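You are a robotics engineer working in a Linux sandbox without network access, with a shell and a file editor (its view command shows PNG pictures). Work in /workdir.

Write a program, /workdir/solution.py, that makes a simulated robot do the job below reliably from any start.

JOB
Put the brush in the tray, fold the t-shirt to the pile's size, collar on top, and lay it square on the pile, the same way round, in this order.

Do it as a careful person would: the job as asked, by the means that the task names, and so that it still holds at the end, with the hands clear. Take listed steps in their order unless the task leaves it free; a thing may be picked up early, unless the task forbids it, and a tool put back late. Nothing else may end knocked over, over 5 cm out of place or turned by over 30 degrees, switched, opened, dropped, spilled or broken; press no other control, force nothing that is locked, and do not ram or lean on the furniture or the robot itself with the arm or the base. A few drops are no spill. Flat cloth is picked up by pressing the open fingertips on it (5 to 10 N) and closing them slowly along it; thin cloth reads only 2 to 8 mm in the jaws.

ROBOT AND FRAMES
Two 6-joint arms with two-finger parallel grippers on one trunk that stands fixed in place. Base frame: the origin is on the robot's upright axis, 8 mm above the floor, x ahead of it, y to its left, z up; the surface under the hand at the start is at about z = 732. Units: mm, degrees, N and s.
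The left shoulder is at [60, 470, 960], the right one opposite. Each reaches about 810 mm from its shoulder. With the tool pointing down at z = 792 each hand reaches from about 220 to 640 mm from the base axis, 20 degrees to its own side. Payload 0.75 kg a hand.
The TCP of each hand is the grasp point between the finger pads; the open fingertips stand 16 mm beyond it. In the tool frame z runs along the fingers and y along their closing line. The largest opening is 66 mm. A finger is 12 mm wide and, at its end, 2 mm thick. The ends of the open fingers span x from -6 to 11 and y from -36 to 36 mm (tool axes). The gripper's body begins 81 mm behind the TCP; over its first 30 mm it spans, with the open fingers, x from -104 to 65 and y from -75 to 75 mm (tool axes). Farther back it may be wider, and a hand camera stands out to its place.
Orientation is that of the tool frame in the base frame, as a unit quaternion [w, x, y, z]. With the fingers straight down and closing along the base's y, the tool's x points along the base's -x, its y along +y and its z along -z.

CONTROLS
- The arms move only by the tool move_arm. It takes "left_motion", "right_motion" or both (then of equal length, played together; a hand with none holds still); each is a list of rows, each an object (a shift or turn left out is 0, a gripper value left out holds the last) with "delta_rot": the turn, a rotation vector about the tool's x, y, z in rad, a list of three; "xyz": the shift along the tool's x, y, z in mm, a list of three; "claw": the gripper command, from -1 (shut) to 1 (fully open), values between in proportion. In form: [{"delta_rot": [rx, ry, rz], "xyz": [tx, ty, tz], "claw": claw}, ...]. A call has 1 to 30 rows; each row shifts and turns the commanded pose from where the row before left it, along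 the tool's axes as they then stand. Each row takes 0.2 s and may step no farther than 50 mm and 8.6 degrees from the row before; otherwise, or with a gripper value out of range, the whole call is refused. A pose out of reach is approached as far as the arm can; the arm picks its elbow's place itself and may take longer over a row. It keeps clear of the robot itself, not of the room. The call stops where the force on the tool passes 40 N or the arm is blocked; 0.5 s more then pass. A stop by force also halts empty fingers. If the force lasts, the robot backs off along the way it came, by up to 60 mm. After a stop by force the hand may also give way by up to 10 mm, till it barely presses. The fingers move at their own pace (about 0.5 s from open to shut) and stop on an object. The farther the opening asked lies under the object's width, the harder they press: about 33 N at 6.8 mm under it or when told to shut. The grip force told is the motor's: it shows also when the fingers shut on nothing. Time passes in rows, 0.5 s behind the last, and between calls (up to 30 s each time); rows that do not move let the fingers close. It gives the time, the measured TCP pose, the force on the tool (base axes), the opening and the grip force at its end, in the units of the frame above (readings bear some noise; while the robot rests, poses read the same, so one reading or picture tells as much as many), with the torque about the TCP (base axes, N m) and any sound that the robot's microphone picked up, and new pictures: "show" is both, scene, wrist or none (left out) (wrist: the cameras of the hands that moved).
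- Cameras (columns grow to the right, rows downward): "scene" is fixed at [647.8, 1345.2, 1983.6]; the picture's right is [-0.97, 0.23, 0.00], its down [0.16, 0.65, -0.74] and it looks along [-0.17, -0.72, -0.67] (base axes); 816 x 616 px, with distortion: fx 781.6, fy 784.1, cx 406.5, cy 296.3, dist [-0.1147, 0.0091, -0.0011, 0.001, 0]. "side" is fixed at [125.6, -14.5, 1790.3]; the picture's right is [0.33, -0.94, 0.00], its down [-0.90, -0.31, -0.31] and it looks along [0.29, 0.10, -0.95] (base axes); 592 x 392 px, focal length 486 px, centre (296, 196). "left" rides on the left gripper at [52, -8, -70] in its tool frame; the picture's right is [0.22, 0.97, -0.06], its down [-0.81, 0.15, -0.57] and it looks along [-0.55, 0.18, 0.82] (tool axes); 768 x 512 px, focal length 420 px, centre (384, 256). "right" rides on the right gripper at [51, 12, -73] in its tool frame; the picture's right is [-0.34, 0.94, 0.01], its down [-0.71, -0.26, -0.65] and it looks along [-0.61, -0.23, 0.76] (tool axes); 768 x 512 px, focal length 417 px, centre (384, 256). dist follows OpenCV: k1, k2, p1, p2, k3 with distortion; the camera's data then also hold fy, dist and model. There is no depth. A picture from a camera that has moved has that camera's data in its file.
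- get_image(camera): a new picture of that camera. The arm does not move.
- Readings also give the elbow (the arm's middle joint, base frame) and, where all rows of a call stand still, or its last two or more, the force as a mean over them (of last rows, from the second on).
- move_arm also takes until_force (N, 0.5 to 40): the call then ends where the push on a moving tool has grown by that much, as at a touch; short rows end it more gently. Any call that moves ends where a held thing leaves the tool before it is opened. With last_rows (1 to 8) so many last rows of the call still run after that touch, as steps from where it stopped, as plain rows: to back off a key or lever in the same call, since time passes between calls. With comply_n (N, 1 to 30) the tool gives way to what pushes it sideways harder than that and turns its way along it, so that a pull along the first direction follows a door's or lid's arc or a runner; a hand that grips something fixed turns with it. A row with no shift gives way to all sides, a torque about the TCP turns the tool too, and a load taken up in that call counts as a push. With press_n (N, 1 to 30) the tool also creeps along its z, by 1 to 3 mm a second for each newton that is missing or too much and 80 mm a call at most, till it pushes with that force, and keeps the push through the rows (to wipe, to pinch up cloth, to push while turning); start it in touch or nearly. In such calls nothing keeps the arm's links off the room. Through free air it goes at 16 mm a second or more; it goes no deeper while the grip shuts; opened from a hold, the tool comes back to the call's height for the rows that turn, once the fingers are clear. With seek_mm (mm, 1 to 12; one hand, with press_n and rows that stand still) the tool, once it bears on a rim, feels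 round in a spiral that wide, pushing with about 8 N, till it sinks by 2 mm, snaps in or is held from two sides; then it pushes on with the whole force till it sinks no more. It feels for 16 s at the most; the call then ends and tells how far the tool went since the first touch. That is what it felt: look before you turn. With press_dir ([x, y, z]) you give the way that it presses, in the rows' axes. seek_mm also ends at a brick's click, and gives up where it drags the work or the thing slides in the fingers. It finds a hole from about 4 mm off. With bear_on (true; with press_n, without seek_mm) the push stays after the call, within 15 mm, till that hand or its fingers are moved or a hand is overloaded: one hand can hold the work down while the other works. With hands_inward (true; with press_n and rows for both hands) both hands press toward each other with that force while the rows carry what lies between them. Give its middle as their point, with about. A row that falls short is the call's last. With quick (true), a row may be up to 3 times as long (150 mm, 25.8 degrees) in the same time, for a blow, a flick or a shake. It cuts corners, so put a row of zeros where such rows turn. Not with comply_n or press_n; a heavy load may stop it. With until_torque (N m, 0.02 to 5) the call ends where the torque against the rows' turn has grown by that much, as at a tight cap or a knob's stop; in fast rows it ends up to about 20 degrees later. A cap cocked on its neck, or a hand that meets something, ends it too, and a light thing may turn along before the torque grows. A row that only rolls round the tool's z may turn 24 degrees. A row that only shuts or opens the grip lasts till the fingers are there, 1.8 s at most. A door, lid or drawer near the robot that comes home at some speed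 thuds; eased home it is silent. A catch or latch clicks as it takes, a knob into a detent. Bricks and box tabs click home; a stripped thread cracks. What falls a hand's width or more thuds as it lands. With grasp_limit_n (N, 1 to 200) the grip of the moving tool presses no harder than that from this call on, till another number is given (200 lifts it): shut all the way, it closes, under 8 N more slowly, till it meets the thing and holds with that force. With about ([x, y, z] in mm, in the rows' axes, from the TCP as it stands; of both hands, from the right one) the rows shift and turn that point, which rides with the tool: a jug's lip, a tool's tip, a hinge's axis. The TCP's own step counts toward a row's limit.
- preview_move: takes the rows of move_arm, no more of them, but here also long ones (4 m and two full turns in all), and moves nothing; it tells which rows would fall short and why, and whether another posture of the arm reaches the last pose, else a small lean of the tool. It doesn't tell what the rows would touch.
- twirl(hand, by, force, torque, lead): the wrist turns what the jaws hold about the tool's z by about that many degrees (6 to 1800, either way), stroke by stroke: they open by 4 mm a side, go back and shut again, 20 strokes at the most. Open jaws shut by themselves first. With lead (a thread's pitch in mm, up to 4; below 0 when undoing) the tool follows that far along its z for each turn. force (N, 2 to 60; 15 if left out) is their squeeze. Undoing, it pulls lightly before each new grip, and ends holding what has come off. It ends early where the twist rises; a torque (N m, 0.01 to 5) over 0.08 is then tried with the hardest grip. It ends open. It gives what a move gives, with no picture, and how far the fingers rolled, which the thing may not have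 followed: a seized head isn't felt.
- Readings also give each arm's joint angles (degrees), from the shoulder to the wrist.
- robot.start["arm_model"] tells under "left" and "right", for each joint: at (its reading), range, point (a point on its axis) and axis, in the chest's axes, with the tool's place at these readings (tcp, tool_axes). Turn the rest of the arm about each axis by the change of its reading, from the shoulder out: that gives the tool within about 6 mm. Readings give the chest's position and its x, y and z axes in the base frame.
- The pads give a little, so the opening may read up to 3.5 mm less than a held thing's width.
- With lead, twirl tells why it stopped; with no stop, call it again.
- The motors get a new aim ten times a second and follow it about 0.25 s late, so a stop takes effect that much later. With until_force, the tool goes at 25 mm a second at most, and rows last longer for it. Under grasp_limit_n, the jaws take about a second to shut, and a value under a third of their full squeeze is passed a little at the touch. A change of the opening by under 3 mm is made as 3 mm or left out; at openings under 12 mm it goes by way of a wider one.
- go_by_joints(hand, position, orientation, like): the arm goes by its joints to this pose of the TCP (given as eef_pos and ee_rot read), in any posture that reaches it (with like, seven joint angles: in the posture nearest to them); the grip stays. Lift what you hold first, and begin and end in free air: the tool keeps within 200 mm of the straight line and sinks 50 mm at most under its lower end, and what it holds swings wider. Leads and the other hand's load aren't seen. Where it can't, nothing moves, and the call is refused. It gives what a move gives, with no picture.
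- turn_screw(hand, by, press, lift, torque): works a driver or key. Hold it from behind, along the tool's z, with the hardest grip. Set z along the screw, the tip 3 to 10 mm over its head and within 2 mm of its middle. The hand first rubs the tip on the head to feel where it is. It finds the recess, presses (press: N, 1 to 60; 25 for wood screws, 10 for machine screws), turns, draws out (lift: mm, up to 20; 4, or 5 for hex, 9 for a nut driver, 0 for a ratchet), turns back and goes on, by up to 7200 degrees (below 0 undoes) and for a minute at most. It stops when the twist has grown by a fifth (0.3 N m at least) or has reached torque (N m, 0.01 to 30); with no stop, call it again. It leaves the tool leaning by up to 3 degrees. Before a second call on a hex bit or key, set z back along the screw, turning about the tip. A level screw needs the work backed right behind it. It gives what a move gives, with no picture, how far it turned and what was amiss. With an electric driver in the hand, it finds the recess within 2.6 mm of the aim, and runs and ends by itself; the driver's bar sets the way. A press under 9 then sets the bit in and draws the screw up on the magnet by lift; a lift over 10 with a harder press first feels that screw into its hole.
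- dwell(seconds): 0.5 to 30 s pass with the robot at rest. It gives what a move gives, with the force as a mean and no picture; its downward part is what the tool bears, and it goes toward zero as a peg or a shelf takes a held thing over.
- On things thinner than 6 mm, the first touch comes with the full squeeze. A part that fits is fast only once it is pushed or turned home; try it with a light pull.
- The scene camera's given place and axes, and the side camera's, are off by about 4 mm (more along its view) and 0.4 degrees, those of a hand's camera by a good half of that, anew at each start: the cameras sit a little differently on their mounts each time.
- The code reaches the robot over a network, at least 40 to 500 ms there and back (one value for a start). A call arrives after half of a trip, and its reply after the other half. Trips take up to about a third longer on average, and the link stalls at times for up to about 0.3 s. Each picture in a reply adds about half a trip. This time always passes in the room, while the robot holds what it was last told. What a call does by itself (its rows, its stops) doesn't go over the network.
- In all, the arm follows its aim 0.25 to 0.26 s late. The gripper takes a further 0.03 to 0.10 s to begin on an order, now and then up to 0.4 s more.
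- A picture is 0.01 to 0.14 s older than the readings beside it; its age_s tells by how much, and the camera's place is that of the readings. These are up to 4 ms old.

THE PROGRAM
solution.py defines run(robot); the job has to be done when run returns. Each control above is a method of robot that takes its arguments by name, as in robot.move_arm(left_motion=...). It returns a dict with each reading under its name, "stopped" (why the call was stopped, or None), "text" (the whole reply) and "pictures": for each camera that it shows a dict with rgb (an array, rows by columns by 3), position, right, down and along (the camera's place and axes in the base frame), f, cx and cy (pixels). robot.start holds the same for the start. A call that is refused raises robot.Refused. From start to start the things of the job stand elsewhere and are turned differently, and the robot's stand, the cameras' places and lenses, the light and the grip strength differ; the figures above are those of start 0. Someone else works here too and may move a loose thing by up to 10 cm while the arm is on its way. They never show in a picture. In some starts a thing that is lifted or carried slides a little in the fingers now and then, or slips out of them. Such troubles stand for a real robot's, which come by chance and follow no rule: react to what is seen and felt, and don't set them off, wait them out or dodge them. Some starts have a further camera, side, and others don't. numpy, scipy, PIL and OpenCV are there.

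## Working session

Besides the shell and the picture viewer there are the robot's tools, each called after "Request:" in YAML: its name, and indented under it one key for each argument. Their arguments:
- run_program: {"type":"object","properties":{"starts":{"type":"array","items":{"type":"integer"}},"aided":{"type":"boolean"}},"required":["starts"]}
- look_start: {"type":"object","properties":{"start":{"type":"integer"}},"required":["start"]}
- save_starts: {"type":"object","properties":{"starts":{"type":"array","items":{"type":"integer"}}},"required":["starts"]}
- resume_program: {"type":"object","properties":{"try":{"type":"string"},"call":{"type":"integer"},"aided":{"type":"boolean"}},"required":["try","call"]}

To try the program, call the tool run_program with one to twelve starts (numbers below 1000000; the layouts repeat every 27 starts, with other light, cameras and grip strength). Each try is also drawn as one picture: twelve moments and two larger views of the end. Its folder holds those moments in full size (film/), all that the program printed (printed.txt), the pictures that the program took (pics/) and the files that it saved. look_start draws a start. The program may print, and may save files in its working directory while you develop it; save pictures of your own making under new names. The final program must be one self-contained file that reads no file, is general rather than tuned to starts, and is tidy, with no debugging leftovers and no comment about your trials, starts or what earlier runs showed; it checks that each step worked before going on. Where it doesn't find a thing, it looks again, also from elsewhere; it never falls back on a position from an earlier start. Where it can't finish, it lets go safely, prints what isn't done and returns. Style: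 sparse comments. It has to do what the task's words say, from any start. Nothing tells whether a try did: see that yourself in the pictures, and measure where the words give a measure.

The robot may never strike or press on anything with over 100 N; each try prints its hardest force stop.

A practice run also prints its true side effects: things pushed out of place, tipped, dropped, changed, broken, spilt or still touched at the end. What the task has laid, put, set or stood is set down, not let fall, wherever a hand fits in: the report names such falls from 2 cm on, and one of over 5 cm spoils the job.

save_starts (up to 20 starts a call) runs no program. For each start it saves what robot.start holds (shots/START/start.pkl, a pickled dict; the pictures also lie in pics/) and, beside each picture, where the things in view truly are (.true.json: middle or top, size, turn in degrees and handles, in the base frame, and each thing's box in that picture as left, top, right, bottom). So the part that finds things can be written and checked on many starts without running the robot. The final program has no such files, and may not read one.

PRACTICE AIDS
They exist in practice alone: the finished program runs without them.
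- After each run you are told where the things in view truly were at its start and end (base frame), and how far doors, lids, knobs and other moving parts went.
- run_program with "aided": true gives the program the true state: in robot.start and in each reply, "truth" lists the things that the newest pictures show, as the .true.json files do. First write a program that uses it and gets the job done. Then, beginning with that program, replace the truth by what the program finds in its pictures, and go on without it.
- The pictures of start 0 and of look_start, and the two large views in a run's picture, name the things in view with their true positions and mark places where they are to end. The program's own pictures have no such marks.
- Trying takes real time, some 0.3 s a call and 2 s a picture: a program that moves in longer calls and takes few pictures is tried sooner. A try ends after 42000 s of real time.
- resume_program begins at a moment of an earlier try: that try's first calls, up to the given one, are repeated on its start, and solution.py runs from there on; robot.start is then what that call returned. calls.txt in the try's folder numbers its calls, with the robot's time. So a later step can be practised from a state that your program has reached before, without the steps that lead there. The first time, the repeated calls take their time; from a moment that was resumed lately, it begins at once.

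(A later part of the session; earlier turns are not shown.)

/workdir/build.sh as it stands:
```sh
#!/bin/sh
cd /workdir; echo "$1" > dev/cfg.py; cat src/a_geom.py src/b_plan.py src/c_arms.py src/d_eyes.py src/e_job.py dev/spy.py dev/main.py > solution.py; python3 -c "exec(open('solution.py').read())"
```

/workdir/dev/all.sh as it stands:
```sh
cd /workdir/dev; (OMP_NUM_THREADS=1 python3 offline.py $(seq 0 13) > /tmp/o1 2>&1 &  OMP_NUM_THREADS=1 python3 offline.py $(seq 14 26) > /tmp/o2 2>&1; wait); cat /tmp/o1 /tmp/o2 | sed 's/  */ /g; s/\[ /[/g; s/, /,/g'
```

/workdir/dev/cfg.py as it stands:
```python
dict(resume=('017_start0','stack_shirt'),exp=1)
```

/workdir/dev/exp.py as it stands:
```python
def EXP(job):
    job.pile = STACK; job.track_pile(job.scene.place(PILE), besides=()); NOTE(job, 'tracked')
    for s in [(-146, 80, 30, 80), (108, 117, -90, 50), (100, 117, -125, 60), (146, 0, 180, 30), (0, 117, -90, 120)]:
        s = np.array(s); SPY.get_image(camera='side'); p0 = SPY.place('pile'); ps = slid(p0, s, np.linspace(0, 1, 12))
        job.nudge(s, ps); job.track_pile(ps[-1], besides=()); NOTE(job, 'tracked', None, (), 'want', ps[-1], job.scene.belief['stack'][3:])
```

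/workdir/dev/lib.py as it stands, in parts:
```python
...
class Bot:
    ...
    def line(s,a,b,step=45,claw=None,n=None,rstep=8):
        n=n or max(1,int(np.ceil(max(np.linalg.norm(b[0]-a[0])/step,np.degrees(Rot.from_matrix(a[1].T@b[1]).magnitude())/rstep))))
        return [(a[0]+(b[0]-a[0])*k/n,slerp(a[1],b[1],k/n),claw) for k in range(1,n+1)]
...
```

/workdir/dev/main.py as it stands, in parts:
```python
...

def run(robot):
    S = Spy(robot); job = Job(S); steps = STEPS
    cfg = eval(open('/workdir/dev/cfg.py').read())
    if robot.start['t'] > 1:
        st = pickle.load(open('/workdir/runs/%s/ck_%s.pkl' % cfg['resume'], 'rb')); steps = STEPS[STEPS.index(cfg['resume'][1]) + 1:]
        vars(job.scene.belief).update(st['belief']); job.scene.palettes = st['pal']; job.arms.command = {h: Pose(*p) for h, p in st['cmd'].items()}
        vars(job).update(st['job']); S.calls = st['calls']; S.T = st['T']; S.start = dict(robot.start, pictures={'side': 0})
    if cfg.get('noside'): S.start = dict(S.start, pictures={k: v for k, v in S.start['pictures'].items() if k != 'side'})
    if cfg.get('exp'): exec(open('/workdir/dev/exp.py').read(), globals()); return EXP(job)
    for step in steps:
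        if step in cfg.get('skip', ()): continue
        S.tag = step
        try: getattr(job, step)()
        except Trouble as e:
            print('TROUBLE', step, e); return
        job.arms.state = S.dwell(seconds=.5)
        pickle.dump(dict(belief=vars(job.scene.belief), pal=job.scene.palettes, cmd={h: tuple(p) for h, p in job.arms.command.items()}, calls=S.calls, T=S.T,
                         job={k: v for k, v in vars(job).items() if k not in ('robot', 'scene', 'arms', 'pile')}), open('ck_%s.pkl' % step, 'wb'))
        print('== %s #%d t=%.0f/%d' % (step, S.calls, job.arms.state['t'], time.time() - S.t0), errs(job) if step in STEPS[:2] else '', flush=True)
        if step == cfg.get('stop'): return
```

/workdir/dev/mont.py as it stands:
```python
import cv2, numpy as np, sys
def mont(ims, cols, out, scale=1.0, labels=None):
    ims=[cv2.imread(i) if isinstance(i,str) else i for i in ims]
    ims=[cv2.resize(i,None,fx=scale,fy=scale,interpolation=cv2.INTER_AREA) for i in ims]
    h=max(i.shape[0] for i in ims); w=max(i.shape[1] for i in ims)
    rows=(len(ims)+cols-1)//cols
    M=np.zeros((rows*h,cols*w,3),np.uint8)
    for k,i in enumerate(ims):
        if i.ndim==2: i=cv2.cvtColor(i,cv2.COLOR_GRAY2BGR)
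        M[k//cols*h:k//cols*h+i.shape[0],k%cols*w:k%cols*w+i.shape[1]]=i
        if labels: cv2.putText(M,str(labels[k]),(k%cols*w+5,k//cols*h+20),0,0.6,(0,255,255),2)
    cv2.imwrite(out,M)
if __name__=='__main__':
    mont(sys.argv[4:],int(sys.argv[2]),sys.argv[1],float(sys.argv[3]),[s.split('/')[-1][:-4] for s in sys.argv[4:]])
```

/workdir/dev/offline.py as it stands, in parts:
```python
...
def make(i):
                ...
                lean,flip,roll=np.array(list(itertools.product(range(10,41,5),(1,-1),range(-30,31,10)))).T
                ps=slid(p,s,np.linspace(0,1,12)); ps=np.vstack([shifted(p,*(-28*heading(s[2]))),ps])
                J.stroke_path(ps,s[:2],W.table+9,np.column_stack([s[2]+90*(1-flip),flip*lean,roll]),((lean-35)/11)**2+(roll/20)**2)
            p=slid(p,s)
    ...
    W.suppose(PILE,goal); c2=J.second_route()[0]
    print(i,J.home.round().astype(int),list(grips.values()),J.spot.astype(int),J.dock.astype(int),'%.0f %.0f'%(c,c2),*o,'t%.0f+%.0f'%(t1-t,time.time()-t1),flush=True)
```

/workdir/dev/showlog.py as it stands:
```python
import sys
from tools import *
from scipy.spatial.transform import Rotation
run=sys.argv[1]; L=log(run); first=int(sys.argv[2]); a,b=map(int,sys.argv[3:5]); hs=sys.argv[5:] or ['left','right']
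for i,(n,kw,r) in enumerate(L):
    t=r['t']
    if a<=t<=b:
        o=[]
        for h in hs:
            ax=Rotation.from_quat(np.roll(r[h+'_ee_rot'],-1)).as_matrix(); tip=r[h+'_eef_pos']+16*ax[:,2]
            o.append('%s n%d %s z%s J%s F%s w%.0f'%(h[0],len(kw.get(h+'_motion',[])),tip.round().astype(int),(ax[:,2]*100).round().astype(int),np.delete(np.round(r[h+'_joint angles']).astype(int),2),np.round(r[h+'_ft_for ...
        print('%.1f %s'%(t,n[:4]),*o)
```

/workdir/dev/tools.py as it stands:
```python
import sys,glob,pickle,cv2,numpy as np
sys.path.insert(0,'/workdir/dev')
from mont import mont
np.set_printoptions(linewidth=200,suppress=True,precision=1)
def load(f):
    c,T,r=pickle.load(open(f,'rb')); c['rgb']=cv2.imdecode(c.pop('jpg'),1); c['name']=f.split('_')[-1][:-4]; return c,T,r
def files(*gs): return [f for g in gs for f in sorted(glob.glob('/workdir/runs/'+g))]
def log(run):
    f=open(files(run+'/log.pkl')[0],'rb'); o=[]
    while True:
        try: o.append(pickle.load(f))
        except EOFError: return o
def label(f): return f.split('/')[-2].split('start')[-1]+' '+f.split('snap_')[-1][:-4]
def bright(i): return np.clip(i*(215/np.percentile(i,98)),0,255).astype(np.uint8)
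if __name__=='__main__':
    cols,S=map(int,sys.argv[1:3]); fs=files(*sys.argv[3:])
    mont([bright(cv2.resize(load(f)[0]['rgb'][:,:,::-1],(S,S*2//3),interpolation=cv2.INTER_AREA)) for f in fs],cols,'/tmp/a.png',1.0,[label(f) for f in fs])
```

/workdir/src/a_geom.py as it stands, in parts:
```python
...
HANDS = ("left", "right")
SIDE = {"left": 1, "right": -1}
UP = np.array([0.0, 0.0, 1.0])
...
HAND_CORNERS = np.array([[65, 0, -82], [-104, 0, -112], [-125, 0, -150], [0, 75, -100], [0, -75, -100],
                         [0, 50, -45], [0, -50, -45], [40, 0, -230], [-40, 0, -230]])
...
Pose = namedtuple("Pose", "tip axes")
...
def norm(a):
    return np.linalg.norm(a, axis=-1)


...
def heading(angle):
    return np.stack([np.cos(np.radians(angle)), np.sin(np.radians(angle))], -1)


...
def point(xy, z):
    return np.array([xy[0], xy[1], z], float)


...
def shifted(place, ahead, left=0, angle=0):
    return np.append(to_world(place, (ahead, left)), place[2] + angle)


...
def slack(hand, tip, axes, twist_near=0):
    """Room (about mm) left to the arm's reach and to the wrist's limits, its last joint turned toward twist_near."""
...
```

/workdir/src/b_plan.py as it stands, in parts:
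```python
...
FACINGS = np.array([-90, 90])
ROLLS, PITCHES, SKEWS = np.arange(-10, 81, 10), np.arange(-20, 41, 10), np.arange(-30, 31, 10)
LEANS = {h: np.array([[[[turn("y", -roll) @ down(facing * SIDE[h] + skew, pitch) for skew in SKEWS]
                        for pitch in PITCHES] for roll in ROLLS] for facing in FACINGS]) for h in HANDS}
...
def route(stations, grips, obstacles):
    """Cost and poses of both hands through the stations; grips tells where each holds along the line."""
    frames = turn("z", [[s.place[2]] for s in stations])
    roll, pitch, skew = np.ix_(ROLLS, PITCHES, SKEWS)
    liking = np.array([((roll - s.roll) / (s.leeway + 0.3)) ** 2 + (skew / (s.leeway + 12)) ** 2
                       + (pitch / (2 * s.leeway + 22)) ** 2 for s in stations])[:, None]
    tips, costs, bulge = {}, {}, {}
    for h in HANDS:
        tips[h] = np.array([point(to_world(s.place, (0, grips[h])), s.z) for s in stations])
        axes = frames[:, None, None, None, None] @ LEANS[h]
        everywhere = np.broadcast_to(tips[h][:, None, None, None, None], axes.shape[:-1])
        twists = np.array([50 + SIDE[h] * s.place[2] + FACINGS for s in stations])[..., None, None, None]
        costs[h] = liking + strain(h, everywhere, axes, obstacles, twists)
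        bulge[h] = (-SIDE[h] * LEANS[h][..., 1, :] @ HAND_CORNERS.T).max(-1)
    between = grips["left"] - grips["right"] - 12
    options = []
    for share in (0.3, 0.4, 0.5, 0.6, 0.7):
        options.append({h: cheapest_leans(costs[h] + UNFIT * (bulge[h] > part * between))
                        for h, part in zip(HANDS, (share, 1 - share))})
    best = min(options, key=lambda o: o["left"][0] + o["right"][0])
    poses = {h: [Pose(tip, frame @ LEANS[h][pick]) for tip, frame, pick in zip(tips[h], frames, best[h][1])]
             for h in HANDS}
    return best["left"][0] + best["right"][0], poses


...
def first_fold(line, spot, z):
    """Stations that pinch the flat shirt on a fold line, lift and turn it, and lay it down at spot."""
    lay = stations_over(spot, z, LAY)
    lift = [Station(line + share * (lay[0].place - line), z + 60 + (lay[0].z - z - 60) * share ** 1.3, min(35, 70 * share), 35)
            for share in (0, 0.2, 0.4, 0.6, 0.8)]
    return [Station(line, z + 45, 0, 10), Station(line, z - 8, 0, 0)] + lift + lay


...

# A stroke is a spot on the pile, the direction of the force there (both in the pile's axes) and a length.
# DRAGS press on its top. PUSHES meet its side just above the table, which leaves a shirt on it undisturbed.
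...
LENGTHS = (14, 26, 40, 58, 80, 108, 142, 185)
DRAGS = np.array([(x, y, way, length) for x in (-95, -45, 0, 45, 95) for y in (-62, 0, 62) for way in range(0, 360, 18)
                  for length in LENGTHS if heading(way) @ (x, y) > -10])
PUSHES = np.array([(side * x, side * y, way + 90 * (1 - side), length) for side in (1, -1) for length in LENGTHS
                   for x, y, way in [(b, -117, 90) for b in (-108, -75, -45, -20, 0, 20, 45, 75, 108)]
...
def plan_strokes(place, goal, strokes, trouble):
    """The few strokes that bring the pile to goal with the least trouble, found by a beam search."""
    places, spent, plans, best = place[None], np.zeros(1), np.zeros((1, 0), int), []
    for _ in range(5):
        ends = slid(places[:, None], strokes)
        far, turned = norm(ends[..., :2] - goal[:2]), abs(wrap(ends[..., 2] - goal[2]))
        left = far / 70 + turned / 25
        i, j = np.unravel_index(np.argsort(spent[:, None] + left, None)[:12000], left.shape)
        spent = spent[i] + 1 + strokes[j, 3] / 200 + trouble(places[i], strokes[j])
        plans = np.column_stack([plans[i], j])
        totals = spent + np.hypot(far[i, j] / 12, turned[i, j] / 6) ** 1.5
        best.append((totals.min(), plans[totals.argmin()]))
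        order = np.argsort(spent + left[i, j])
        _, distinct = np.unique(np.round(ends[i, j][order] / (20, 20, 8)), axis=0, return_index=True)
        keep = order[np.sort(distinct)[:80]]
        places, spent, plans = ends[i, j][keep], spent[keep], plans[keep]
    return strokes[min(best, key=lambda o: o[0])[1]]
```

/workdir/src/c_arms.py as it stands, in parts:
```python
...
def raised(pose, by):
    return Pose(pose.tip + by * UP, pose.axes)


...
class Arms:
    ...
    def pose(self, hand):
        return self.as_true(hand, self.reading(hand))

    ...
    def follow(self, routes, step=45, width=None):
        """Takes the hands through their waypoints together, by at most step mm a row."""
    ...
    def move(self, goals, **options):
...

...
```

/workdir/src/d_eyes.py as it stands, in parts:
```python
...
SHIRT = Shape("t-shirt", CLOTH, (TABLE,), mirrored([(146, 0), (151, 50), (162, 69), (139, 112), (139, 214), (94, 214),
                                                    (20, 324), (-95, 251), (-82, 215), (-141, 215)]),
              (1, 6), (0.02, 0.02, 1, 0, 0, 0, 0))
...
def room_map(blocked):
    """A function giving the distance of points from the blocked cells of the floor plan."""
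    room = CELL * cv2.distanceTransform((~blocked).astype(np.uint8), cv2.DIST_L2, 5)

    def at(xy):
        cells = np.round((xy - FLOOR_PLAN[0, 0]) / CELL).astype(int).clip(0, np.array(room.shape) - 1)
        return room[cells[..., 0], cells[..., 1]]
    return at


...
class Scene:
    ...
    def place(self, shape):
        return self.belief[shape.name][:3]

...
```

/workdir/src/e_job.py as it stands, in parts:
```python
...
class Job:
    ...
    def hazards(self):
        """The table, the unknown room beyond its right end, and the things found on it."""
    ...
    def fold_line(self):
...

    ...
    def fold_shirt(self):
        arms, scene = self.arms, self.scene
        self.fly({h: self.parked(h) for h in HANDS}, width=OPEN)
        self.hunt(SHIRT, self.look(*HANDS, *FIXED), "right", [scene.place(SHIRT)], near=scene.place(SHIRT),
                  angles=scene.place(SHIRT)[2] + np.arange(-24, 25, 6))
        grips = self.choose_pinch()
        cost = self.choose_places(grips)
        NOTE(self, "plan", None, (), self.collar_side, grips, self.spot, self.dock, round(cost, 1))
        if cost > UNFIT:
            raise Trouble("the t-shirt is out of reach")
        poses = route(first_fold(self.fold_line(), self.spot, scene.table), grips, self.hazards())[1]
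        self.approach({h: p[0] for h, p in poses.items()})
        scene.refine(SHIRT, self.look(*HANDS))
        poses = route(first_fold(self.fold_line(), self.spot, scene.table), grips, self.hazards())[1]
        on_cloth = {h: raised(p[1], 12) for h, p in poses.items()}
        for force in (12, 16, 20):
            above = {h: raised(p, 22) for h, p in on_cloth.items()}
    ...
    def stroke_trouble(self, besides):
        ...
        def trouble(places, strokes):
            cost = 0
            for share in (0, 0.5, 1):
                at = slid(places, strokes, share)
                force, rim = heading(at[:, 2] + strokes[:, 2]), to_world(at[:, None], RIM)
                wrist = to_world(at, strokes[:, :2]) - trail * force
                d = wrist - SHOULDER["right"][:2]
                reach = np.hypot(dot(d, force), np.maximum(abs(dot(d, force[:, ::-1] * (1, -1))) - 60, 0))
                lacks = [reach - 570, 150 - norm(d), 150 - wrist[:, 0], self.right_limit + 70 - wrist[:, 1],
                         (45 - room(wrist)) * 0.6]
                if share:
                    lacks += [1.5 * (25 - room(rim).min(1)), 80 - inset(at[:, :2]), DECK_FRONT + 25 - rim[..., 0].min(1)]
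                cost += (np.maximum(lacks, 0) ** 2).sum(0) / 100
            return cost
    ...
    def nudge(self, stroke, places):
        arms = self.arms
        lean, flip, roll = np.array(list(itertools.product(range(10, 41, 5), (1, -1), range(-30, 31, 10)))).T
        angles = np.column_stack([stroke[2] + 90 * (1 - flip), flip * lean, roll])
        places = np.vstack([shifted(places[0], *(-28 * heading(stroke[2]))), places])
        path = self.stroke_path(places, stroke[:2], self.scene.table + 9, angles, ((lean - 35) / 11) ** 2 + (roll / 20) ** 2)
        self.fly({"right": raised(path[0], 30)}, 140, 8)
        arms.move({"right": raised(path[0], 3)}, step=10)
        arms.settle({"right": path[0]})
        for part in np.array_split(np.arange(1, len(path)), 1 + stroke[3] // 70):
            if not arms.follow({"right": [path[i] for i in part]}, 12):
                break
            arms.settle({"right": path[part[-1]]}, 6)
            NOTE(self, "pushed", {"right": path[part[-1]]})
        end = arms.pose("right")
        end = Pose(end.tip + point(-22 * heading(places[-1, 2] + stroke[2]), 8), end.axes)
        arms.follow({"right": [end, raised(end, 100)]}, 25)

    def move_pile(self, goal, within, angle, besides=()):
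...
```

```bash
cd /workdir
python3 - <<'E'
p='src/b_plan.py'; s=open(p).read()
a=s.index("PUSHES = np"); b=s.index("RIM =")
s=s[:a]+'''SIDES = ([(x, -117 * side, 90 * side) for x in (-108, -60, -25, 0, 25, 60, 108) for side in (1, -1)]
         + [(x, y, way) for x, way in ((-146, 0), (158, 180)) for y in (-82, -40, 0, 40, 82)])
PUSHES = np.array([(x, y, way + skew, length, skew) for x, y, way in SIDES for skew in (-24, -12, 0, 12, 24)
                   for length in LENGTHS])
'''+s[b:]
s=s.replace("(x, y, way, length) for x in (-95","(x, y, way, length, 0) for x in (-95")
s=s.replace("(both in the pile's axes) and a length.","(both in the pile's axes), a length and a skew.")
s=s.replace("spent[i] + 1 + strokes[j, 3] / 200 + trouble","spent[i] + 1 + strokes[j, 3] / 200 + (strokes[j, 4] / 35) ** 2 + trouble").replace("[:12000]","[:30000]").replace("[:80]]","[:120]]")
open(p,'w').write(s)
p='src/d_eyes.py'; s=open(p).read()
s=s.replace("cv2.DIST_L2, 5)\n\n    def at","cv2.DIST_L2, 5).clip(0, 200)\n\n    def at")
open(p,'w').write(s)
p='src/e_job.py'; s=open(p).read()
s=s.replace("lacks = [reach - 570, 150 - norm(d), 150 - wrist[:, 0],","lacks = [(reach - 570) * 0.4, 2 * (reach - 560 - trail / 2), 150 - norm(d), 185 - wrist[:, 0],\n                        ")
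s=s.replace("self.right_limit + 70 - wrist[:, 1],\n                         (45","self.right_limit + 70 - wrist[:, 1], (45").replace("DECK_FRONT + 25 - rim","DECK_FRONT + 20 - rim")
s=s.replace('''        angles = np.column_stack([stroke[2] + 90 * (1 - flip), flip * lean, roll])
        places = np.vstack([shifted(places[0], *(-28 * heading(stroke[2]))), places])
''','''        square_on = stroke[2] - stroke[4]
        angles = np.column_stack([square_on + 90 * (1 - flip), flip * lean, roll])
        places = np.vstack([shifted(places[0], *(-28 * heading(square_on))), places, shifted(places[-1], *(-24 * heading(square_on)))])
''')
s=s.replace("np.arange(1, len(path)), 1 + stroke[3] // 70)","np.arange(1, len(path) - 1), 1 + stroke[3] // 70)")
s=s.replace('''        end = Pose(end.tip + point(-22 * heading(places[-1, 2] + stroke[2]), 8), end.axes)
        arms.follow({"right": [end, raised(end, 100)]}, 25)
''','''        end = Pose(end.tip + path[-1].tip - path[-2].tip + 10 * UP, end.axes)
        if not arms.follow({"right": [end, raised(end, 100)]}, 25):
            arms.move({"right": raised(arms.pose("right"), 100)}, step=25)
''')
s=s.replace("force, rim = heading(at[:, 2] + strokes[:, 2]), to_world","force, rim = heading(at[:, 2] + strokes[:, 2] - strokes[:, 4]), to_world")
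open(p,'w').write(s)
p='dev/offline.py'; s=open(p).read()
s=s.replace("np.vstack([shifted(p,*(-28*heading(s[2]))),ps])","np.vstack([shifted(p,*(-28*heading(s[2]-s[4]))),ps,shifted(ps[-1],*(-24*heading(s[2]-s[4])))])").replace("[s[2]+90*(1-flip)","[s[2]-s[4]+90*(1-flip)")
s=s.replace("J.home.round().astype(int),list(grips.values()),J.spot.astype(int),J.dock.astype(int),'%.0f %.0f'%(c,c2),*o,'t%.0f+%.0f'%(t1-t,time.time()-t1)","*([J.home.round().astype(int),list(grips.values()),J.spot.astype(int),J.dock.astype(int),'%.0f %.0f'%(c,c2),'t%.0f+%.0f'%(t1-t,time.time()-t1)] if os.environ.get('P') else o)")
open(p,'w').write(s)
E
sh dev/all.sh
```

```text
0 [0,0] e1/0 [0,0,0] e3/-1 30/0 25/2 35/0
1 [0,0] e10/0 [0,0,0,0,0] e3/1 35/0 30/0 25/2 25/2 35/0
2 [0,0] e5/0 [0,0,0] e6/0 30/1 35/1 35/0
3 [0,0] e2/1 [0,0,0] e2/2 25/2 25/2 35/0
4 [0,0] e6/1 [0,0,0,0] e8/-3 30/1 25/2 25/1 35/0
5 [0,0] e0/0 [0,0,0] e4/0 30/1 20/2 35/0
6 [0,0] e1/0 [0,0,0] e4/0 15/5 30/1 35/0
7 [0,0] e9/1 [0,0,0] e2/-1 25/2 25/1 35/0
8 [0,0,0] e2/-1 [0,0,0] e3/0 25/2 30/0 35/0
9 [1,0,0] e9/0 [0,0,1] e15/3 20/3 35/0 35/0
10 [0,0] e6/1 [0,1,0] e8/5 20/3 30/12 35/0
11 [0,0] e6/1 [0,0,0] e5/-2 35/0 30/1 30/0
12 [0,0] e1/1 [0,0,0] e1/1 20/3 25/2 35/0
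13 [0,0] e4/-2 [0,0] e7/2 25/2 35/0
14 [0,0] e1/0 [0,0,0] e8/0 25/2 30/6 35/0
15 [0,0] e10/0 [0,0,0] e4/-2 15/5 30/1 35/0
16 [0,0] e9/0 [0,1,0] e1/3 20/3 25/26 35/0
17 [0,0] e4/0 [0,0,0] e0/0 30/1 35/0 35/0
18 [0,0] e4/2 [0,0] e6/3 20/3 30/1
19 [1,0,0] e3/2 [0,0,0,0] e7/-1 25/1 20/3 35/0 35/0
20 [0,0] e2/1 [1,0,0] e5/0 30/1 30/0 35/0
21 [0,0] e3/2 [0,0,0] e4/0 15/5 30/1 35/0
22 [0,0] e6/-4 [0,0,0] e3/3 25/2 30/4 35/0
23 [0,0] e10/0 [0,0] e9/-2 25/2 30/0
24 [0,0,0] e0/1 [0,0,0] e7/0 20/2 25/1 35/0
25 [0,0] e5/0 [0,0,0] e4/2 30/1 30/2 35/0
26 [0,0] e1/-2 [0,0,0] e0/1 10/7 25/2 35/0
```

```bash
cd /workdir && sed -i 's/(45 - room(wrist)) \* 0.6/(70 - room(wrist)) * 0.5/' src/e_job.py && cd dev && python3 - <<'E'
__name__='x'; exec(open('offline.py').read())
for i in (7,8,9,24,36,35,34):
  J=make(i); W=J.scene; o=[]
  for side in (-1,):
    J.collar_side=side; line=J.fold_line()
    for b in (95,80,62,45):
        grips=dict(zip(HANDS[::side],(side*112,-side*b)))
        st=first_fold(line,np.array([540,98,-15.]),W.table)[:3]; c,ps=route(st,grips,J.hazards())
        o.append('%d: %.0f %s'%(b,c,[[int(slack(h,*p)) for p in ps[h]] for h in HANDS]))
  print(i,W.place(SHIRT).round(),line.round(),*o)
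E
```

```text
7 [ 435. -107.  176.] [444.   6. -94.] 95: 14 [[33, 19, 35], [78, 62, 80]] 80: 1010 [[26, -6, 27], [78, 62, 80]] 62: 9 [[22, 12, 46], [78, 62, 80]] 45: 12 [[38, 27, 39], [78, 62, 80]]
8 [ 433. -137. -173.] [419. -24. -83.] 95: 14 [[34, 20, 36], [134, 116, 140]] 80: 1011 [[27, -11, 28], [134, 116, 140]] 62: 11 [[16, 6, 46], [134, 116, 140]] 45: 13 [[31, 21, 32], [134, 116, 140]]
9 [ 408. -166.  174.] [421. -52. -96.] 95: 1021 [[22, -9, 24], [131, 110, 135]] 80: 1024 [[22, -31, 24], [131, 110, 135]] 62: 1018 [[14, -19, 37], [131, 110, 135]] 45: 1016 [[30, 14, 31], [131, 110, 135]]
24 [ 498. -128. -180.] [498. -14. -90.] 95: 1029 [[18, -26, 22], [93, 76, 95]] 80: 1036 [[5, -44, 8], [80, 67, 81]] 62: 1027 [[16, -36, 18], [93, 76, 95]] 45: 1022 [[12, 6, 34], [93, 76, 95]]
36 [ 408. -166.  174.] [421. -52. -96.] 95: 1021 [[22, -9, 24], [131, 110, 135]] 80: 1024 [[22, -31, 24], [131, 110, 135]] 62: 1018 [[14, -19, 37], [131, 110, 135]] 45: 1016 [[30, 14, 31], [131, 110, 135]]
35 [ 433. -137. -173.] [419. -24. -83.] 95: 14 [[34, 20, 36], [134, 116, 140]] 80: 1011 [[27, -11, 28], [134, 116, 140]] 62: 11 [[16, 6, 46], [134, 116, 140]] 45: 13 [[31, 21, 32], [134, 116, 140]]
34 [ 435. -107.  176.] [444.   6. -94.] 95: 14 [[33, 19, 35], [78, 62, 80]] 80: 1010 [[26, -6, 27], [78, 62, 80]] 62: 9 [[22, 12, 46], [78, 62, 80]] 45: 12 [[38, 27, 39], [78, 62, 80]]
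```

```bash
cd /workdir && python3 - <<'E'
p='src/b_plan.py'; s=open(p).read()
s=s.replace("np.arange(-10, 81, 10), np.arange(-20, 41, 10), np.arange(-30, 31, 10)","np.arange(-10, 81, 10), np.arange(-30, 51, 10), np.arange(-30, 31, 10)")
s=s.replace('''        bulge[h] = (-SIDE[h] * LEANS[h][..., 1, :] @ HAND_CORNERS.T).max(-1)
''','''        bulge[h] = (-SIDE[h] * np.einsum("si,...ij->s...j", parting, LEANS[h]) @ HAND_CORNERS.T).max(-1)
''')
s=s.replace('''    tips, costs, bulge = {}, {}, {}
''','''    # Each hand keeps to its own side of a plane between them, which leans toward the robot as they do.
    parting = np.array([(0, 1, -0.45 * heading(s.place[2])[1]) for s in stations])
    tips, costs, bulge = {}, {}, {}
''')
open(p,'w').write(s)
E
cd dev && python3 - <<'E'
__name__='x'; exec(open('offline.py').read())
for i in (7,9,24):
  J=make(i); W=J.scene; o=[]
  for side in (-1,):
    J.collar_side=side; line=J.fold_line()
    for b in (112,95,80,62):
        grips=dict(zip(HANDS[::side],(side*112,-side*b)))
        st=first_fold(line,np.array([540,98,-15.]),W.table)[:3]; c,ps=route(st,grips,J.hazards())
        o.append('%d: %.0f %s lean%d'%(b,c,[int(slack(h,*ps[h][1])) for h in HANDS],np.degrees(np.arccos(-ps['left'][1].axes[2,2]))))
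  print(i,*o)
E
P=1 sh all.sh
```

```text
7 112: 13 [21, 58] lean40 95: 11 [5, 58] lean30 80: 9 [15, 58] lean30 62: 10 [5, 58] lean20
9 112: 1020 [-8, 102] lean40 95: 19 [9, 102] lean40 80: 18 [19, 102] lean40 62: 1020 [-19, 102] lean20
24 112: 1027 [-24, 77] lean39 95: 1023 [-5, 77] lean39 80: 1021 [3, 77] lean39 62: 1022 [15, 77] lean39
0 [423 -415 2] [112,-112] [450 126 15] [400 -240 0] 24 10 t7+1
1 [356 -409 5] [112,-112] [450 126 15] [360 -240 -12] 22 9 t6+1
2 [454 -426 2] [112,-112] [450 126 15] [400 -240 0] 29 11 t7+1
3 [410 -462 12] [112,-112] [450 126 15] [400 -240 0] 20 11 t7+1
4 [353 -468 0] [95,-112] [450 126 15] [360 -240 -12] 23 10 t7+1
5 [405 -515 -6] [-112,112] [570 98 -15] [400 -240 0] 26 18 t7+1
6 [441 -424 -3] [112,-112] [450 126 15] [400 -240 0] 21 11 t7+1
7 [386 -569 -9] [-112,80] [570 98 -15] [400 -240 0] 32 20 t6+1
8 [472 -626 7] [-112,80] [570 126 -15] [400 -215 0] 31 16 t8+1
9 [320 -656 -7] [-112,95] [570 98 -15] [400 -240 0] 53 24 t6+1
10 [381 -445 1] [112,-112] [450 126 15] [360 -240 -12] 21 10 t7+1
11 [477 -421 -7] [112,-112] [450 126 15] [400 -240 0] 29 11 t7+1
12 [410 -492 2] [112,-95] [540 98 0] [360 -240 -12] 32 13 t8+1
13 [434 -466 0] [112,-112] [540 98 0] [380 -240 -12] 31 14 t7+1
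14 [409 -459 0] [112,-112] [450 126 15] [400 -240 0] 26 11 t7+1
15 [432 -455 -1] [112,-112] [480 126 15] [400 -240 0] 27 12 t7+1
16 [375 -456 10] [112,-112] [450 126 15] [360 -240 -12] 22 10 t6+1
17 [445 -421 2] [112,-112] [450 126 15] [400 -240 0] 26 11 t7+1
18 [420 -488 -2] [112,-112] [570 70 -15] [360 -240 -12] 30 13 t7+1
19 [325 -529 1] [-112,95] [570 126 -15] [400 -215 0] 26 20 t7+1
20 [385 -430 -2] [112,-112] [540 98 0] [360 -240 -12] 27 13 t7+1
21 [443 -445 -2] [112,-112] [450 126 15] [400 -240 0] 22 12 t7+1
22 [392 -477 -7] [112,-112] [570 70 -15] [360 -240 -12] 34 15 t6+1
23 [410 -537 1] [-95,112] [540 126 -15] [400 -215 0] 20 15 t8+1
24 [503 -631 -2] [-112,80] [570 126 -15] [420 -215 0] 1044 16 t4+1
25 [457 -430 3] [112,-112] [450 126 15] [400 -240 0] 27 11 t7+1
26 [401 -445 8] [112,-95] [480 126 15] [400 -240 0] 26 11 t7+1
```

```bash
cd /workdir && sed -i 's/        if cost > UNFIT:/        if cost > 4 * UNFIT:/' src/e_job.py && python3 - <<'E'
p='dev/main.py'; s=open(p).read()
s=s.replace("def run(robot):\n","def print(*a, flush=0):\n    with open('notes.txt', 'a') as f: f.write(' '.join(map(str, a)) + '\\n')\n\n\ndef run(robot):\n")
open(p,'w').write(s)
E
./build.sh "dict()"
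```

```text
(no output)
```

Request:
run_program:
  starts: [1,5,24]
  aided: true

```text
start 1: the program ran to its end; ended at 157 s after 114 calls; force stops 0; side effects: none; picture: runs/022_start1/film.png
truly, at the start (base frame, mm): brush middle [708.0, -141.0, 763.0], turned 135.0 degrees; tray top [243.0, 384.0, 747.0], turned -89.0 degrees; blue work t-shirt middle [383.0, 57.0, 748.0], its own corners (two of the hem, then the upper outer ends) [[244.0, -160.0, 745.0], [236.0, 268.0, 746.0], [343.0, 375.0, 746.0], [355.0, -263.0, 746.0]], the middle of its top edge [235.0, 54.0, 752.0], 59% lying open; tray middle [243.0, 384.0, 755.0], turned -89.0 degrees; folded blue work t-shirt middle [356.0, -409.0, 775.0], turned -85.0 degrees; folded blue work t-shirt middle [372.0, -415.0, 754.0], turned -88.0 degrees; spray bottle middle [772.0, 85.0, 878.0], turned 40.0 degrees
truly, at the end (base frame, mm): brush middle [399.0, 64.0, 769.0], turned 170.0 degrees; tray top [243.0, 384.0, 747.0], turned -89.0 degrees; blue work t-shirt middle [383.0, 57.0, 748.0], its own corners (two of the hem, then the upper outer ends) [[244.0, -160.0, 745.0], [236.0, 268.0, 747.0], [343.0, 375.0, 747.0], [355.0, -263.0, 747.0]], the middle of its top edge [235.0, 54.0, 752.0], 59% lying open; folded blue work t-shirt middle [356.0, -409.0, 775.0], turned -85.0 degrees; folded blue work t-shirt middle [372.0, -415.0, 754.0], turned -88.0 degrees; tray middle [243.0, 384.0, 755.0], turned -89.0 degrees; glasses case middle [603.0, -514.0, 768.0], turned -80.0 degrees; spray bottle middle [772.0, 85.0, 878.0], turned 40.0 degrees; glasses case middle [695.0, -518.0, 815.0], turned 4.0 degrees

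start 5: the program ran to its end; ended at 244 s after 184 calls; force stops 0; side effects: none; picture: runs/022_start5/film.png
truly, at the start (base frame, mm): brush middle [729.0, -316.0, 762.0], turned -52.0 degrees; tray top [338.0, 302.0, 746.0], turned -96.0 degrees; blue work t-shirt middle [437.0, -40.0, 747.0], its own corners (two of the hem, then the upper outer ends) [[273.0, -239.0, 744.0], [316.0, 187.0, 745.0], [435.0, 281.0, 745.0], [371.0, -354.0, 745.0]], the middle of its top edge [290.0, -25.0, 751.0], 59% lying open; tray middle [338.0, 302.0, 754.0], turned -96.0 degrees; folded blue work t-shirt middle [405.0, -515.0, 774.0], turned -96.0 degrees; folded blue work t-shirt middle [416.0, -527.0, 753.0], turned -99.0 degrees
truly, at the end (base frame, mm): brush middle [341.0, 296.0, 766.0], turned -6.0 degrees; tray top [338.0, 302.0, 747.0], turned -96.0 degrees; blue work t-shirt middle [400.0, -506.0, 797.0], its own corners (two of the hem, then the upper outer ends) [[524.0, -530.0, 786.0], [526.0, -554.0, 786.0], [443.0, -440.0, 803.0], [416.0, -533.0, 786.0]], the middle of its top edge [539.0, -559.0, 793.0], 26% lying open; folded blue work t-shirt middle [408.0, -518.0, 774.0], turned -102.0 degrees; folded blue work t-shirt middle [413.0, -534.0, 753.0], turned -105.0 degrees; tray middle [338.0, 302.0, 754.0], turned -96.0 degrees; glasses case middle [607.0, -615.0, 767.0], turned -102.0 degrees; glasses case middle [678.0, -648.0, 761.0], turned -99.0 degrees

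start 24: the program ran to its end; ended at 244 s after 201 calls; force stops 0; side effects: none; picture: runs/022_start24/film.png
truly, at the start (base frame, mm): brush middle [715.0, -362.0, 752.0], turned 1.0 degrees; tray top [367.0, 202.0, 737.0], turned -90.0 degrees; blue work t-shirt middle [502.0, -128.0, 737.0], its own corners (two of the hem, then the upper outer ends) [[358.0, -343.0, 734.0], [358.0, 86.0, 735.0], [467.0, 191.0, 736.0], [468.0, -447.0, 736.0]], the middle of its top edge [353.0, -128.0, 741.0], 59% lying open; tray middle [367.0, 202.0, 744.0], turned -90.0 degrees; folded blue work t-shirt middle [503.0, -631.0, 764.0], turned -92.0 degrees; folded blue work t-shirt middle [515.0, -644.0, 743.0], turned -94.0 degrees
truly, at the end (base frame, mm): brush middle [368.0, 199.0, 756.0], turned 0.0 degrees; tray top [367.0, 202.0, 737.0], turned -90.0 degrees; blue work t-shirt middle [485.0, -612.0, 785.0], its own corners (two of the hem, then the upper outer ends) [[609.0, -592.0, 776.0], [628.0, -664.0, 777.0], [527.0, -549.0, 785.0], [496.0, -643.0, 776.0]], the middle of its top edge [628.0, -635.0, 783.0], 28% lying open; folded blue work t-shirt middle [488.0, -623.0, 764.0], turned -88.0 degrees; folded blue work t-shirt middle [496.0, -628.0, 743.0], turned -92.0 degrees; glasses case middle [716.0, -715.0, 806.0], turned 159.0 degrees; tray middle [367.0, 202.0, 744.0], turned -90.0 degrees; glasses case middle [803.0, -708.0, 751.0], turned -93.0 degrees
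```

```bash
cd /workdir; cat runs/022_start1/notes.txt; for s in 5 24; do echo; grep -v '^lean\|^pushed\|^drawn\|^above\|^== [mf]' runs/022_start$s/notes.txt | sed 's/np.float64//g' | cut -c1-210; done
```

```text
== survey #19 t=24/23 zt+1 s[-3  2  0][306 655] p[-5  1  1][290 222] b[-4  2  0] t[-2  1  1]
TROUBLE stow_brush the brush does not end up in the tray

== survey #19 t=19/21 zt+2 s[-4  1  0][307 654] p[-6  1  1][289 222] b[-5  2  0] t[-4  0  0]
== stow_brush #61 t=70/82 zt+2 s[-3  1  0][307 655] p[-6  2  1][289 222] b[-5  4  1] t[-4  1  0]
plan    #66 t=74/94 -1 {'right': -112,'left': 112} [570 98 -15] [360 -215 -12] 24.8
press   #75 t=94/136 l e[3 -4 -2] F[-10 9 11] w66.0 g0 r e[6 4 4] F[-5 -12 12] w66.0 g0 {'left': (15.739999999999998),'right': (10.0)}
pinch   #78 t=96/179 l e[5 -6 -1] F[7 -7 9] w8.4 g12 r e[9 4 3] F[-2 -7 8] w7.6 g10
lay     #81 t=101/239 l e[1 0 -11] F[1 0 -4] w7.2 g9 r e[-3 4 -16] F[0 2 -5] w7.2 g8
lay     #84 t=104/280 l e[-5 -5 -5] F[-12 7 -1] w7.2 g9 r e[-1 -2 -1] F[-8 -7 1] w7.2 g8
lay     #87 t=107/321 l e[4 -2 7] F[2 0 3] w7.2 g9 r e[6 2 7] F[2 0 3] w7.2 g9
folded  #96 t=116/368 zt+1 s[-4 6 -1][292 223] p[-5 1 1][288 222] pile [405 -515 -6] low [12 -11] -3 | shirt [574 92 -104] corners [[-143,-105],[131,-113],[128,113],[-115,105]] neck [140 -9] top 43
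stroke  #98 t=124/372 [[-95,0,108,142,0],[0,-62,198,185,0]] to [433 -382 -60]
tracked #107 t=136/385 zt+0 p[-3 4 0][288 222] pile [433 -383 -59] low [10 -9] -3
stroke  #107 t=136/385 [[0,-62,198,185,0]] to [352 -217 -106]
tracked #116 t=148/398 zt+0 p[-1 2 1][288 222] pile [355 -213 -98] low [12 -12] -2
plan2   #117 t=150/399 13.3
out2    #124 t=160/406 l e[0 -1 1] F[-5 3 5] w56.0 g0 r e[0 0 1] F[-5 -8 4] w55.6 g0
in2     #127 t=162/420 l e[-2 -2 2] F[-7 2 3] w56.0 g0 r e[-1 0 2] F[-7 -11 4] w55.6 g0
shut2   #130 t=164/451 l e[2 -8 7] F[2 -1 2] w6.8 g12 r e[8 0 8] F[0 -2 4] w6.0 g19
lay     #133 t=171/530 l e[-5 1 -1] F[-1 10 -7] w6.8 g11 r e[-4 2 0] F[0 6 4] w5.6 g18
lay     #136 t=174/567 l e[-6 -1 -2] F[-9 12 -2] w6.8 g11 r e[-4 3 5] F[0 0 3] w5.6 g18
lay     #139 t=177/614 l e[7 0 7] F[3 -1 2] w6.8 g11 r e[4 5 4] F[1 1 3] w5.6 g18
stacked #145 t=186/665 zt+0 p[-1 2 1][289 222] pile [355 -213 -98] low [12 -12] -2 | shirt [360 -208 -98] corners [[-144,-102],[131,-104],[124,113],[-135,110]] neck [136 -12] top 83
== stack_shirt #146 t=188/666 
tracked #150 t=189/669 zt+0 p[3 4 0][287 237] pile [355 -213 -98] low [12 -12] -2 | shirt [360 -208 -98] corners [[-144,-102],[131,-104],[124,113],[-135,110]] neck [136 -12] top 83
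stroke  #150 t=189/669 [[-146,-40,-12,142,-12],[-146,-40,0,80,0],[-108,117,-78,108,12]] to [362 -348 -55]
   ! 157 pushed ["right hand out of reach, approached as far as the arm can: row 1 (row 1: the arm would meet the robot's body; short by 4.0 mm and 1.0 degrees)"]
tracked #162 t=208/730 zt+0 p[3 3 0][287 235] pile [353 -310 -73] low [9 -11] -3 | shirt [355 -304 -73] corners [[-135,110],[-144,-104],[132,-104],[125,114]] neck [137 -13] top 83
stroke  #162 t=208/730 [[-146,-40,0,185,0],[-60,117,-114,80,-24]] to [456 -459 -41]
tracked #173 t=226/771 zt+0 p[0 8 1][287 235] pile [453 -475 -46] low [5 -8] -3 | shirt [452 -468 -46] corners [[-135,109],[-144,-103],[132,-104],[125,113]] neck [137 -12] top 83
stroke  #173 t=226/772 [[-60,117,-114,80,-24]] to [391 -515 -10]
tracked #183 t=242/831 zt+0 p[-4 7 1][288 235] pile [408 -518 -12] low [8 -15] -3 | shirt [403 -513 -12] corners [[-136,109],[-145,-103],[133,-105],[124,113]] neck [137 -13] top 83
== return_pile #184 t=244/832 

== survey #19 t=17/21 zt+3 s[-4  4  0][305 652] p[-4  6  0][292 222] b[-5  6  0] t[-3  2  0]
== stow_brush #60 t=66/85 zt+3 s[-4  4  0][305 652] p[-4  5  0][292 222] b[-4 -1  0] t[-3  2  0]
plan    #65 t=70/95 -1 {'right': -112,'left': 80} [600 98 -15] [400 -240 0] 44.3
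press   #74 t=85/128 l e[2 -4 -2] F[-11 11 11] w66.0 g0 r e[5 -1 -1] F[-5 -9 10] w66.0 g0 {'left': (15.6),'right': (10.0)}
pinch   #77 t=88/163 l e[-1 -8 -1] F[-12 12 9] w7.3 g11 r e[9 -2 0] F[-1 -6 8] w7.6 g15
lay     #80 t=92/216 l e[-1 -6 -13] F[-1 -1 -5] w6.6 g9 r e[-5 1 -6] F[-7 -9 -8] w6.9 g13
lay     #83 t=95/246 l e[-9 -8 -6] F[-14 7 0] w6.6 g9 r e[-7 2 -2] F[-8 -6 1] w6.9 g13
lay     #86 t=98/281 l e[3 -6 6] F[2 -2 4] w6.6 g9 r e[6 1 5] F[0 -1 2] w6.9 g13
folded  #95 t=107/316 zt+0 s[-9 6 0][290 237] p[-4 4 1][292 222] pile [503 -631 -2] low [12 -13] -2 | shirt [612 86 -107] corners [[-133,-96],[129,-111],[128,111],[-123,96]] neck [140 -16] top 49
stroke  #97 t=113/320 [[-45,62,108,185,0],[-45,-62,162,185,0],[0,-62,180,40,0]] to [474 -444 -20]
tracked #108 t=125/335 zt+0 p[-5 5 1][292 222] pile [470 -458 -25] low [9 -6] -3
stroke  #108 t=125/335 [[-95,0,162,142,0],[-95,-62,144,108,0]] to [377 -343 -42]
tracked #119 t=137/348 zt+0 p[-4 4 1][291 222] pile [381 -350 -42] low [10 -8] -2
stroke  #119 t=137/349 [[-95,-62,144,108,0]] to [399 -243 -91]
tracked #129 t=149/362 zt+0 p[-2 4 1][291 222] pile [399 -247 -91] low [13 -12] -2
plan2   #130 t=151/362 21.1
out2    #137 t=159/377 l e[1 -1 3] F[2 -1 3] w55.4 g0 r e[0 0 1] F[-6 -11 3] w56.1 g0
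in2     #140 t=161/389 l e[-3 0 1] F[-9 3 4] w55.4 g0 r e[0 -2 0] F[-7 -11 4] w56.1 g0
shut2   #143 t=163/415 l e[3 -3 1] F[8 -1 1] w6.9 g17 r e[8 -2 6] F[3 3 3] w6.3 g17
lay     #146 t=169/487 l e[-5 0 -2] F[-1 16 -8] w6.3 g14 r e[-2 2 3] F[2 2 5] w6.3 g17
lay     #149 t=172/517 l e[-2 3 -4] F[-8 14 0] w6.3 g14 r e[-4 3 3] F[-2 0 1] w6.3 g17
   ! 150 lay ["right hand out of reach, approached as far as the arm can: row 11 (row 11: the arm would meet the robot's body; short by 4.0 mm and 0.0 degrees)"]
   ! 151 lay ["right hand out of reach, approached as far as the arm can: row 1 (row 1: the arm would meet the robot's body; short by 13.0 mm and 1.0 degrees)"]
lay     #153 t=176/574 l e[2 1 0] F[2 -2 3] w5.9 g14 r e[8 3 9] F[2 0 3] w6.3 g16
   ! 154 lay ["right hand out of reach, approached as far as the arm can: row 1 (row 1: the arm would meet the robot's body; short by 9.0 mm and 1.0 degrees)"]
   ! 155 lay ["right hand out of reach, approached as far as the arm can: row 1 (row 1: the arm would meet the robot's body; short by 7.0 mm and 1.0 degrees)"]
   ! 156 lay ["right hand out of reach, approached as far as the arm can: row 1 (row 1: the arm would meet the robot's body; short by 20.0 mm and 1.0 degrees)"]
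stacked #159 t=182/636 zt+0 p[-2 4 1][291 222] pile [399 -247 -91] low [13 -12] -2 | shirt [414 -246 -96] corners [[-128,-94],[122,-121],[126,128],[-126,147]] neck [139 -17] top 80
== stack_shirt #160 t=184/636 
tracked #164 t=185/639 zt+0 p[18 -4 -3][287 225] pile [399 -247 -91] low [13 -12] -2 | shirt [414 -246 -96] corners [[-128,-94],[122,-121],[126,128],[-126,147]] neck [139 -17] top 80
stroke  #164 t=185/639 [[-146,-82,0,185,0],[-60,117,-78,185,12],[0,117,-90,40,0]] to [501 -404 -28]
tracked #176 t=207/731 zt+0 p[3 5 0][287 237] pile [494 -438 -33] low [5 -6] -3 | shirt [500 -424 -38] corners [[-126,146],[-129,-95],[123,-121],[125,129]] neck [139 -16] top 80
stroke  #176 t=207/732 [[-108,117,-102,58,-12],[-25,117,-78,142,12]] to [470 -484 -0]
tracked #186 t=222/819 zt+0 p[2 11 -1][287 243] pile [468 -494 1] low [9 -10] -3 | shirt [465 -482 -2] corners [[-130,131],[-130,-93],[122,-121],[126,129]] neck [140 -15] top 80
stroke  #186 t=222/820 [[-25,117,-78,142,12]] to [499 -622 -0]
tracked #200 t=242/913 zt+1 p[5 10 -3][286 243] pile [488 -623 2] low [8 -5] -4 | shirt [485 -608 -4] corners [[-122,141],[-135,-87],[122,-122],[126,128]] neck [139 -17] top 80
== return_pile #201 t=244/913 
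```

```bash
cd /workdir && python3 dev/tools.py 4 480 '022_start5/snap*measure_folded_left*' '022_start5/snap*in2*' '022_start5/snap*stacked_side*' '022_start24/snap*measure_folded_left*' '022_start24/snap*in2*' '022_start24/snap*stacked_side*'
```

```text
(no output)
```

View /tmp/a.png

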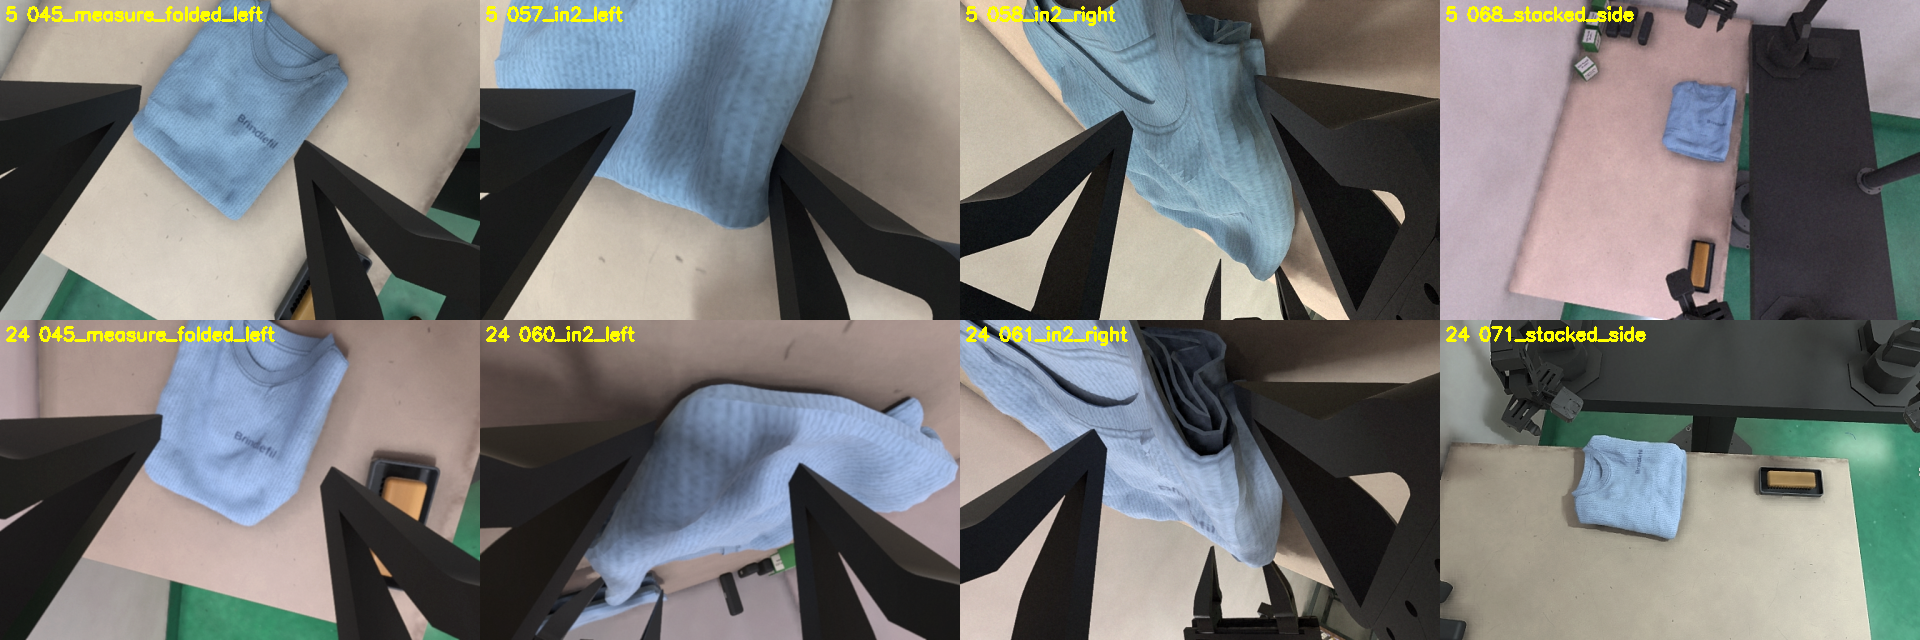

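```bash
cd /workdir/dev && python3 - <<'E'
from tools import *
exec(open('/workdir/src/a_geom.py').read())
for d in files('021*','022*'):
    for n,kw,r in log(d.split('/')[-1]):
        if "robot's body" in r['text']:
            l=[x for x in r['text'].split('\n') if 'out of reach' in x][0]; h=l.split()[0]
            ax=Rotation.from_quat(np.roll(r[h+'_ee_rot'],-1)).as_matrix(); tip=r[h+'_eef_pos']+16*ax[:,2]
            C=tip+HAND_CORNERS@ax.T; dd=np.maximum(C[:,0]-168,C[:,2]-842)
            print(d[-11:],tip.round(),(ax[:,2]*100).round(),(ax[:,0]*100).round(),dd.round(),C[dd.argmin()].round())
E
python3 showlog.py 022_start1 0 55 75 left | cut -c1-120; python3 tools.py 4 400 '022_start1/snap_03[0-7]*'
```

```text
/021_start0 [ 264. -192.  755.] [ 11.  59. -80.] [36. 73. 58.] [111.  47.  35. 155.  16. 138.  45. 121.  74.] [ 184. -224.  845.]
022_start24 [ 304. -332.  802.] [ 64.   6. -77.] [   4. -100.   -4.] [ 86.  60.  80.  15. 130.  69. 146. 134. 138.] [ 183. -339.  830.]
022_start24 [ 304. -332.  802.] [ 64.   6. -77.] [   5. -100.   -4.] [ 86.  59.  79.  14. 129.  69. 145. 134. 137.] [ 182. -338.  830.]
022_start24 [ 304. -332.  802.] [ 64.   6. -77.] [   5. -100.   -4.] [ 86.  59.  79.  14. 129.  69. 145. 134. 137.] [ 182. -338.  830.]
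022_start24 [ 304. -333.  801.] [ 64.   5. -77.] [   4. -100.   -4.] [ 86.  60.  79.  14. 129.  68. 145. 134. 137.] [ 182. -338.  830.]
022_start24 [ 304. -333.  801.] [ 64.   5. -77.] [   4. -100.   -4.] [ 86.  60.  79.  14. 129.  68. 145. 134. 137.] [ 182. -338.  830.]
/022_start5 [ 258. -174.  748.] [ 10. -29. -95.] [-28.  91. -31.] [ 64. 108. 110. 152.   9. 133.  38. 112. 137.] [ 177. -166.  843.]
58.1 move l n0 [ 269  384 1020] z[-23  37 -90] J[ 33  -9 109 -11 104 -55] F[-6  2 -3] w66
59.1 move l n0 [ 269  384 1020] z[-23  37 -90] J[ 33  -9 109 -11 104 -55] F[-6  3 -2] w66
61.3 move l n0 [ 269  384 1020] z[-23  37 -90] J[ 33  -9 109 -11 104 -55] F[-6  3 -3] w66
66.5 move l n0 [ 269  384 1020] z[-23  37 -90] J[ 33  -9 109 -11 104 -55] F[-6  2 -4] w66
72.8 move l n0 [ 269  384 1020] z[-23  37 -90] J[ 33  -9 109 -11 104 -55] F[-6  3 -4] w66
73.9 move l n0 [ 269  384 1020] z[-23  37 -90] J[ 33  -9 109 -11 104 -55] F[-5  2 -3] w66
```

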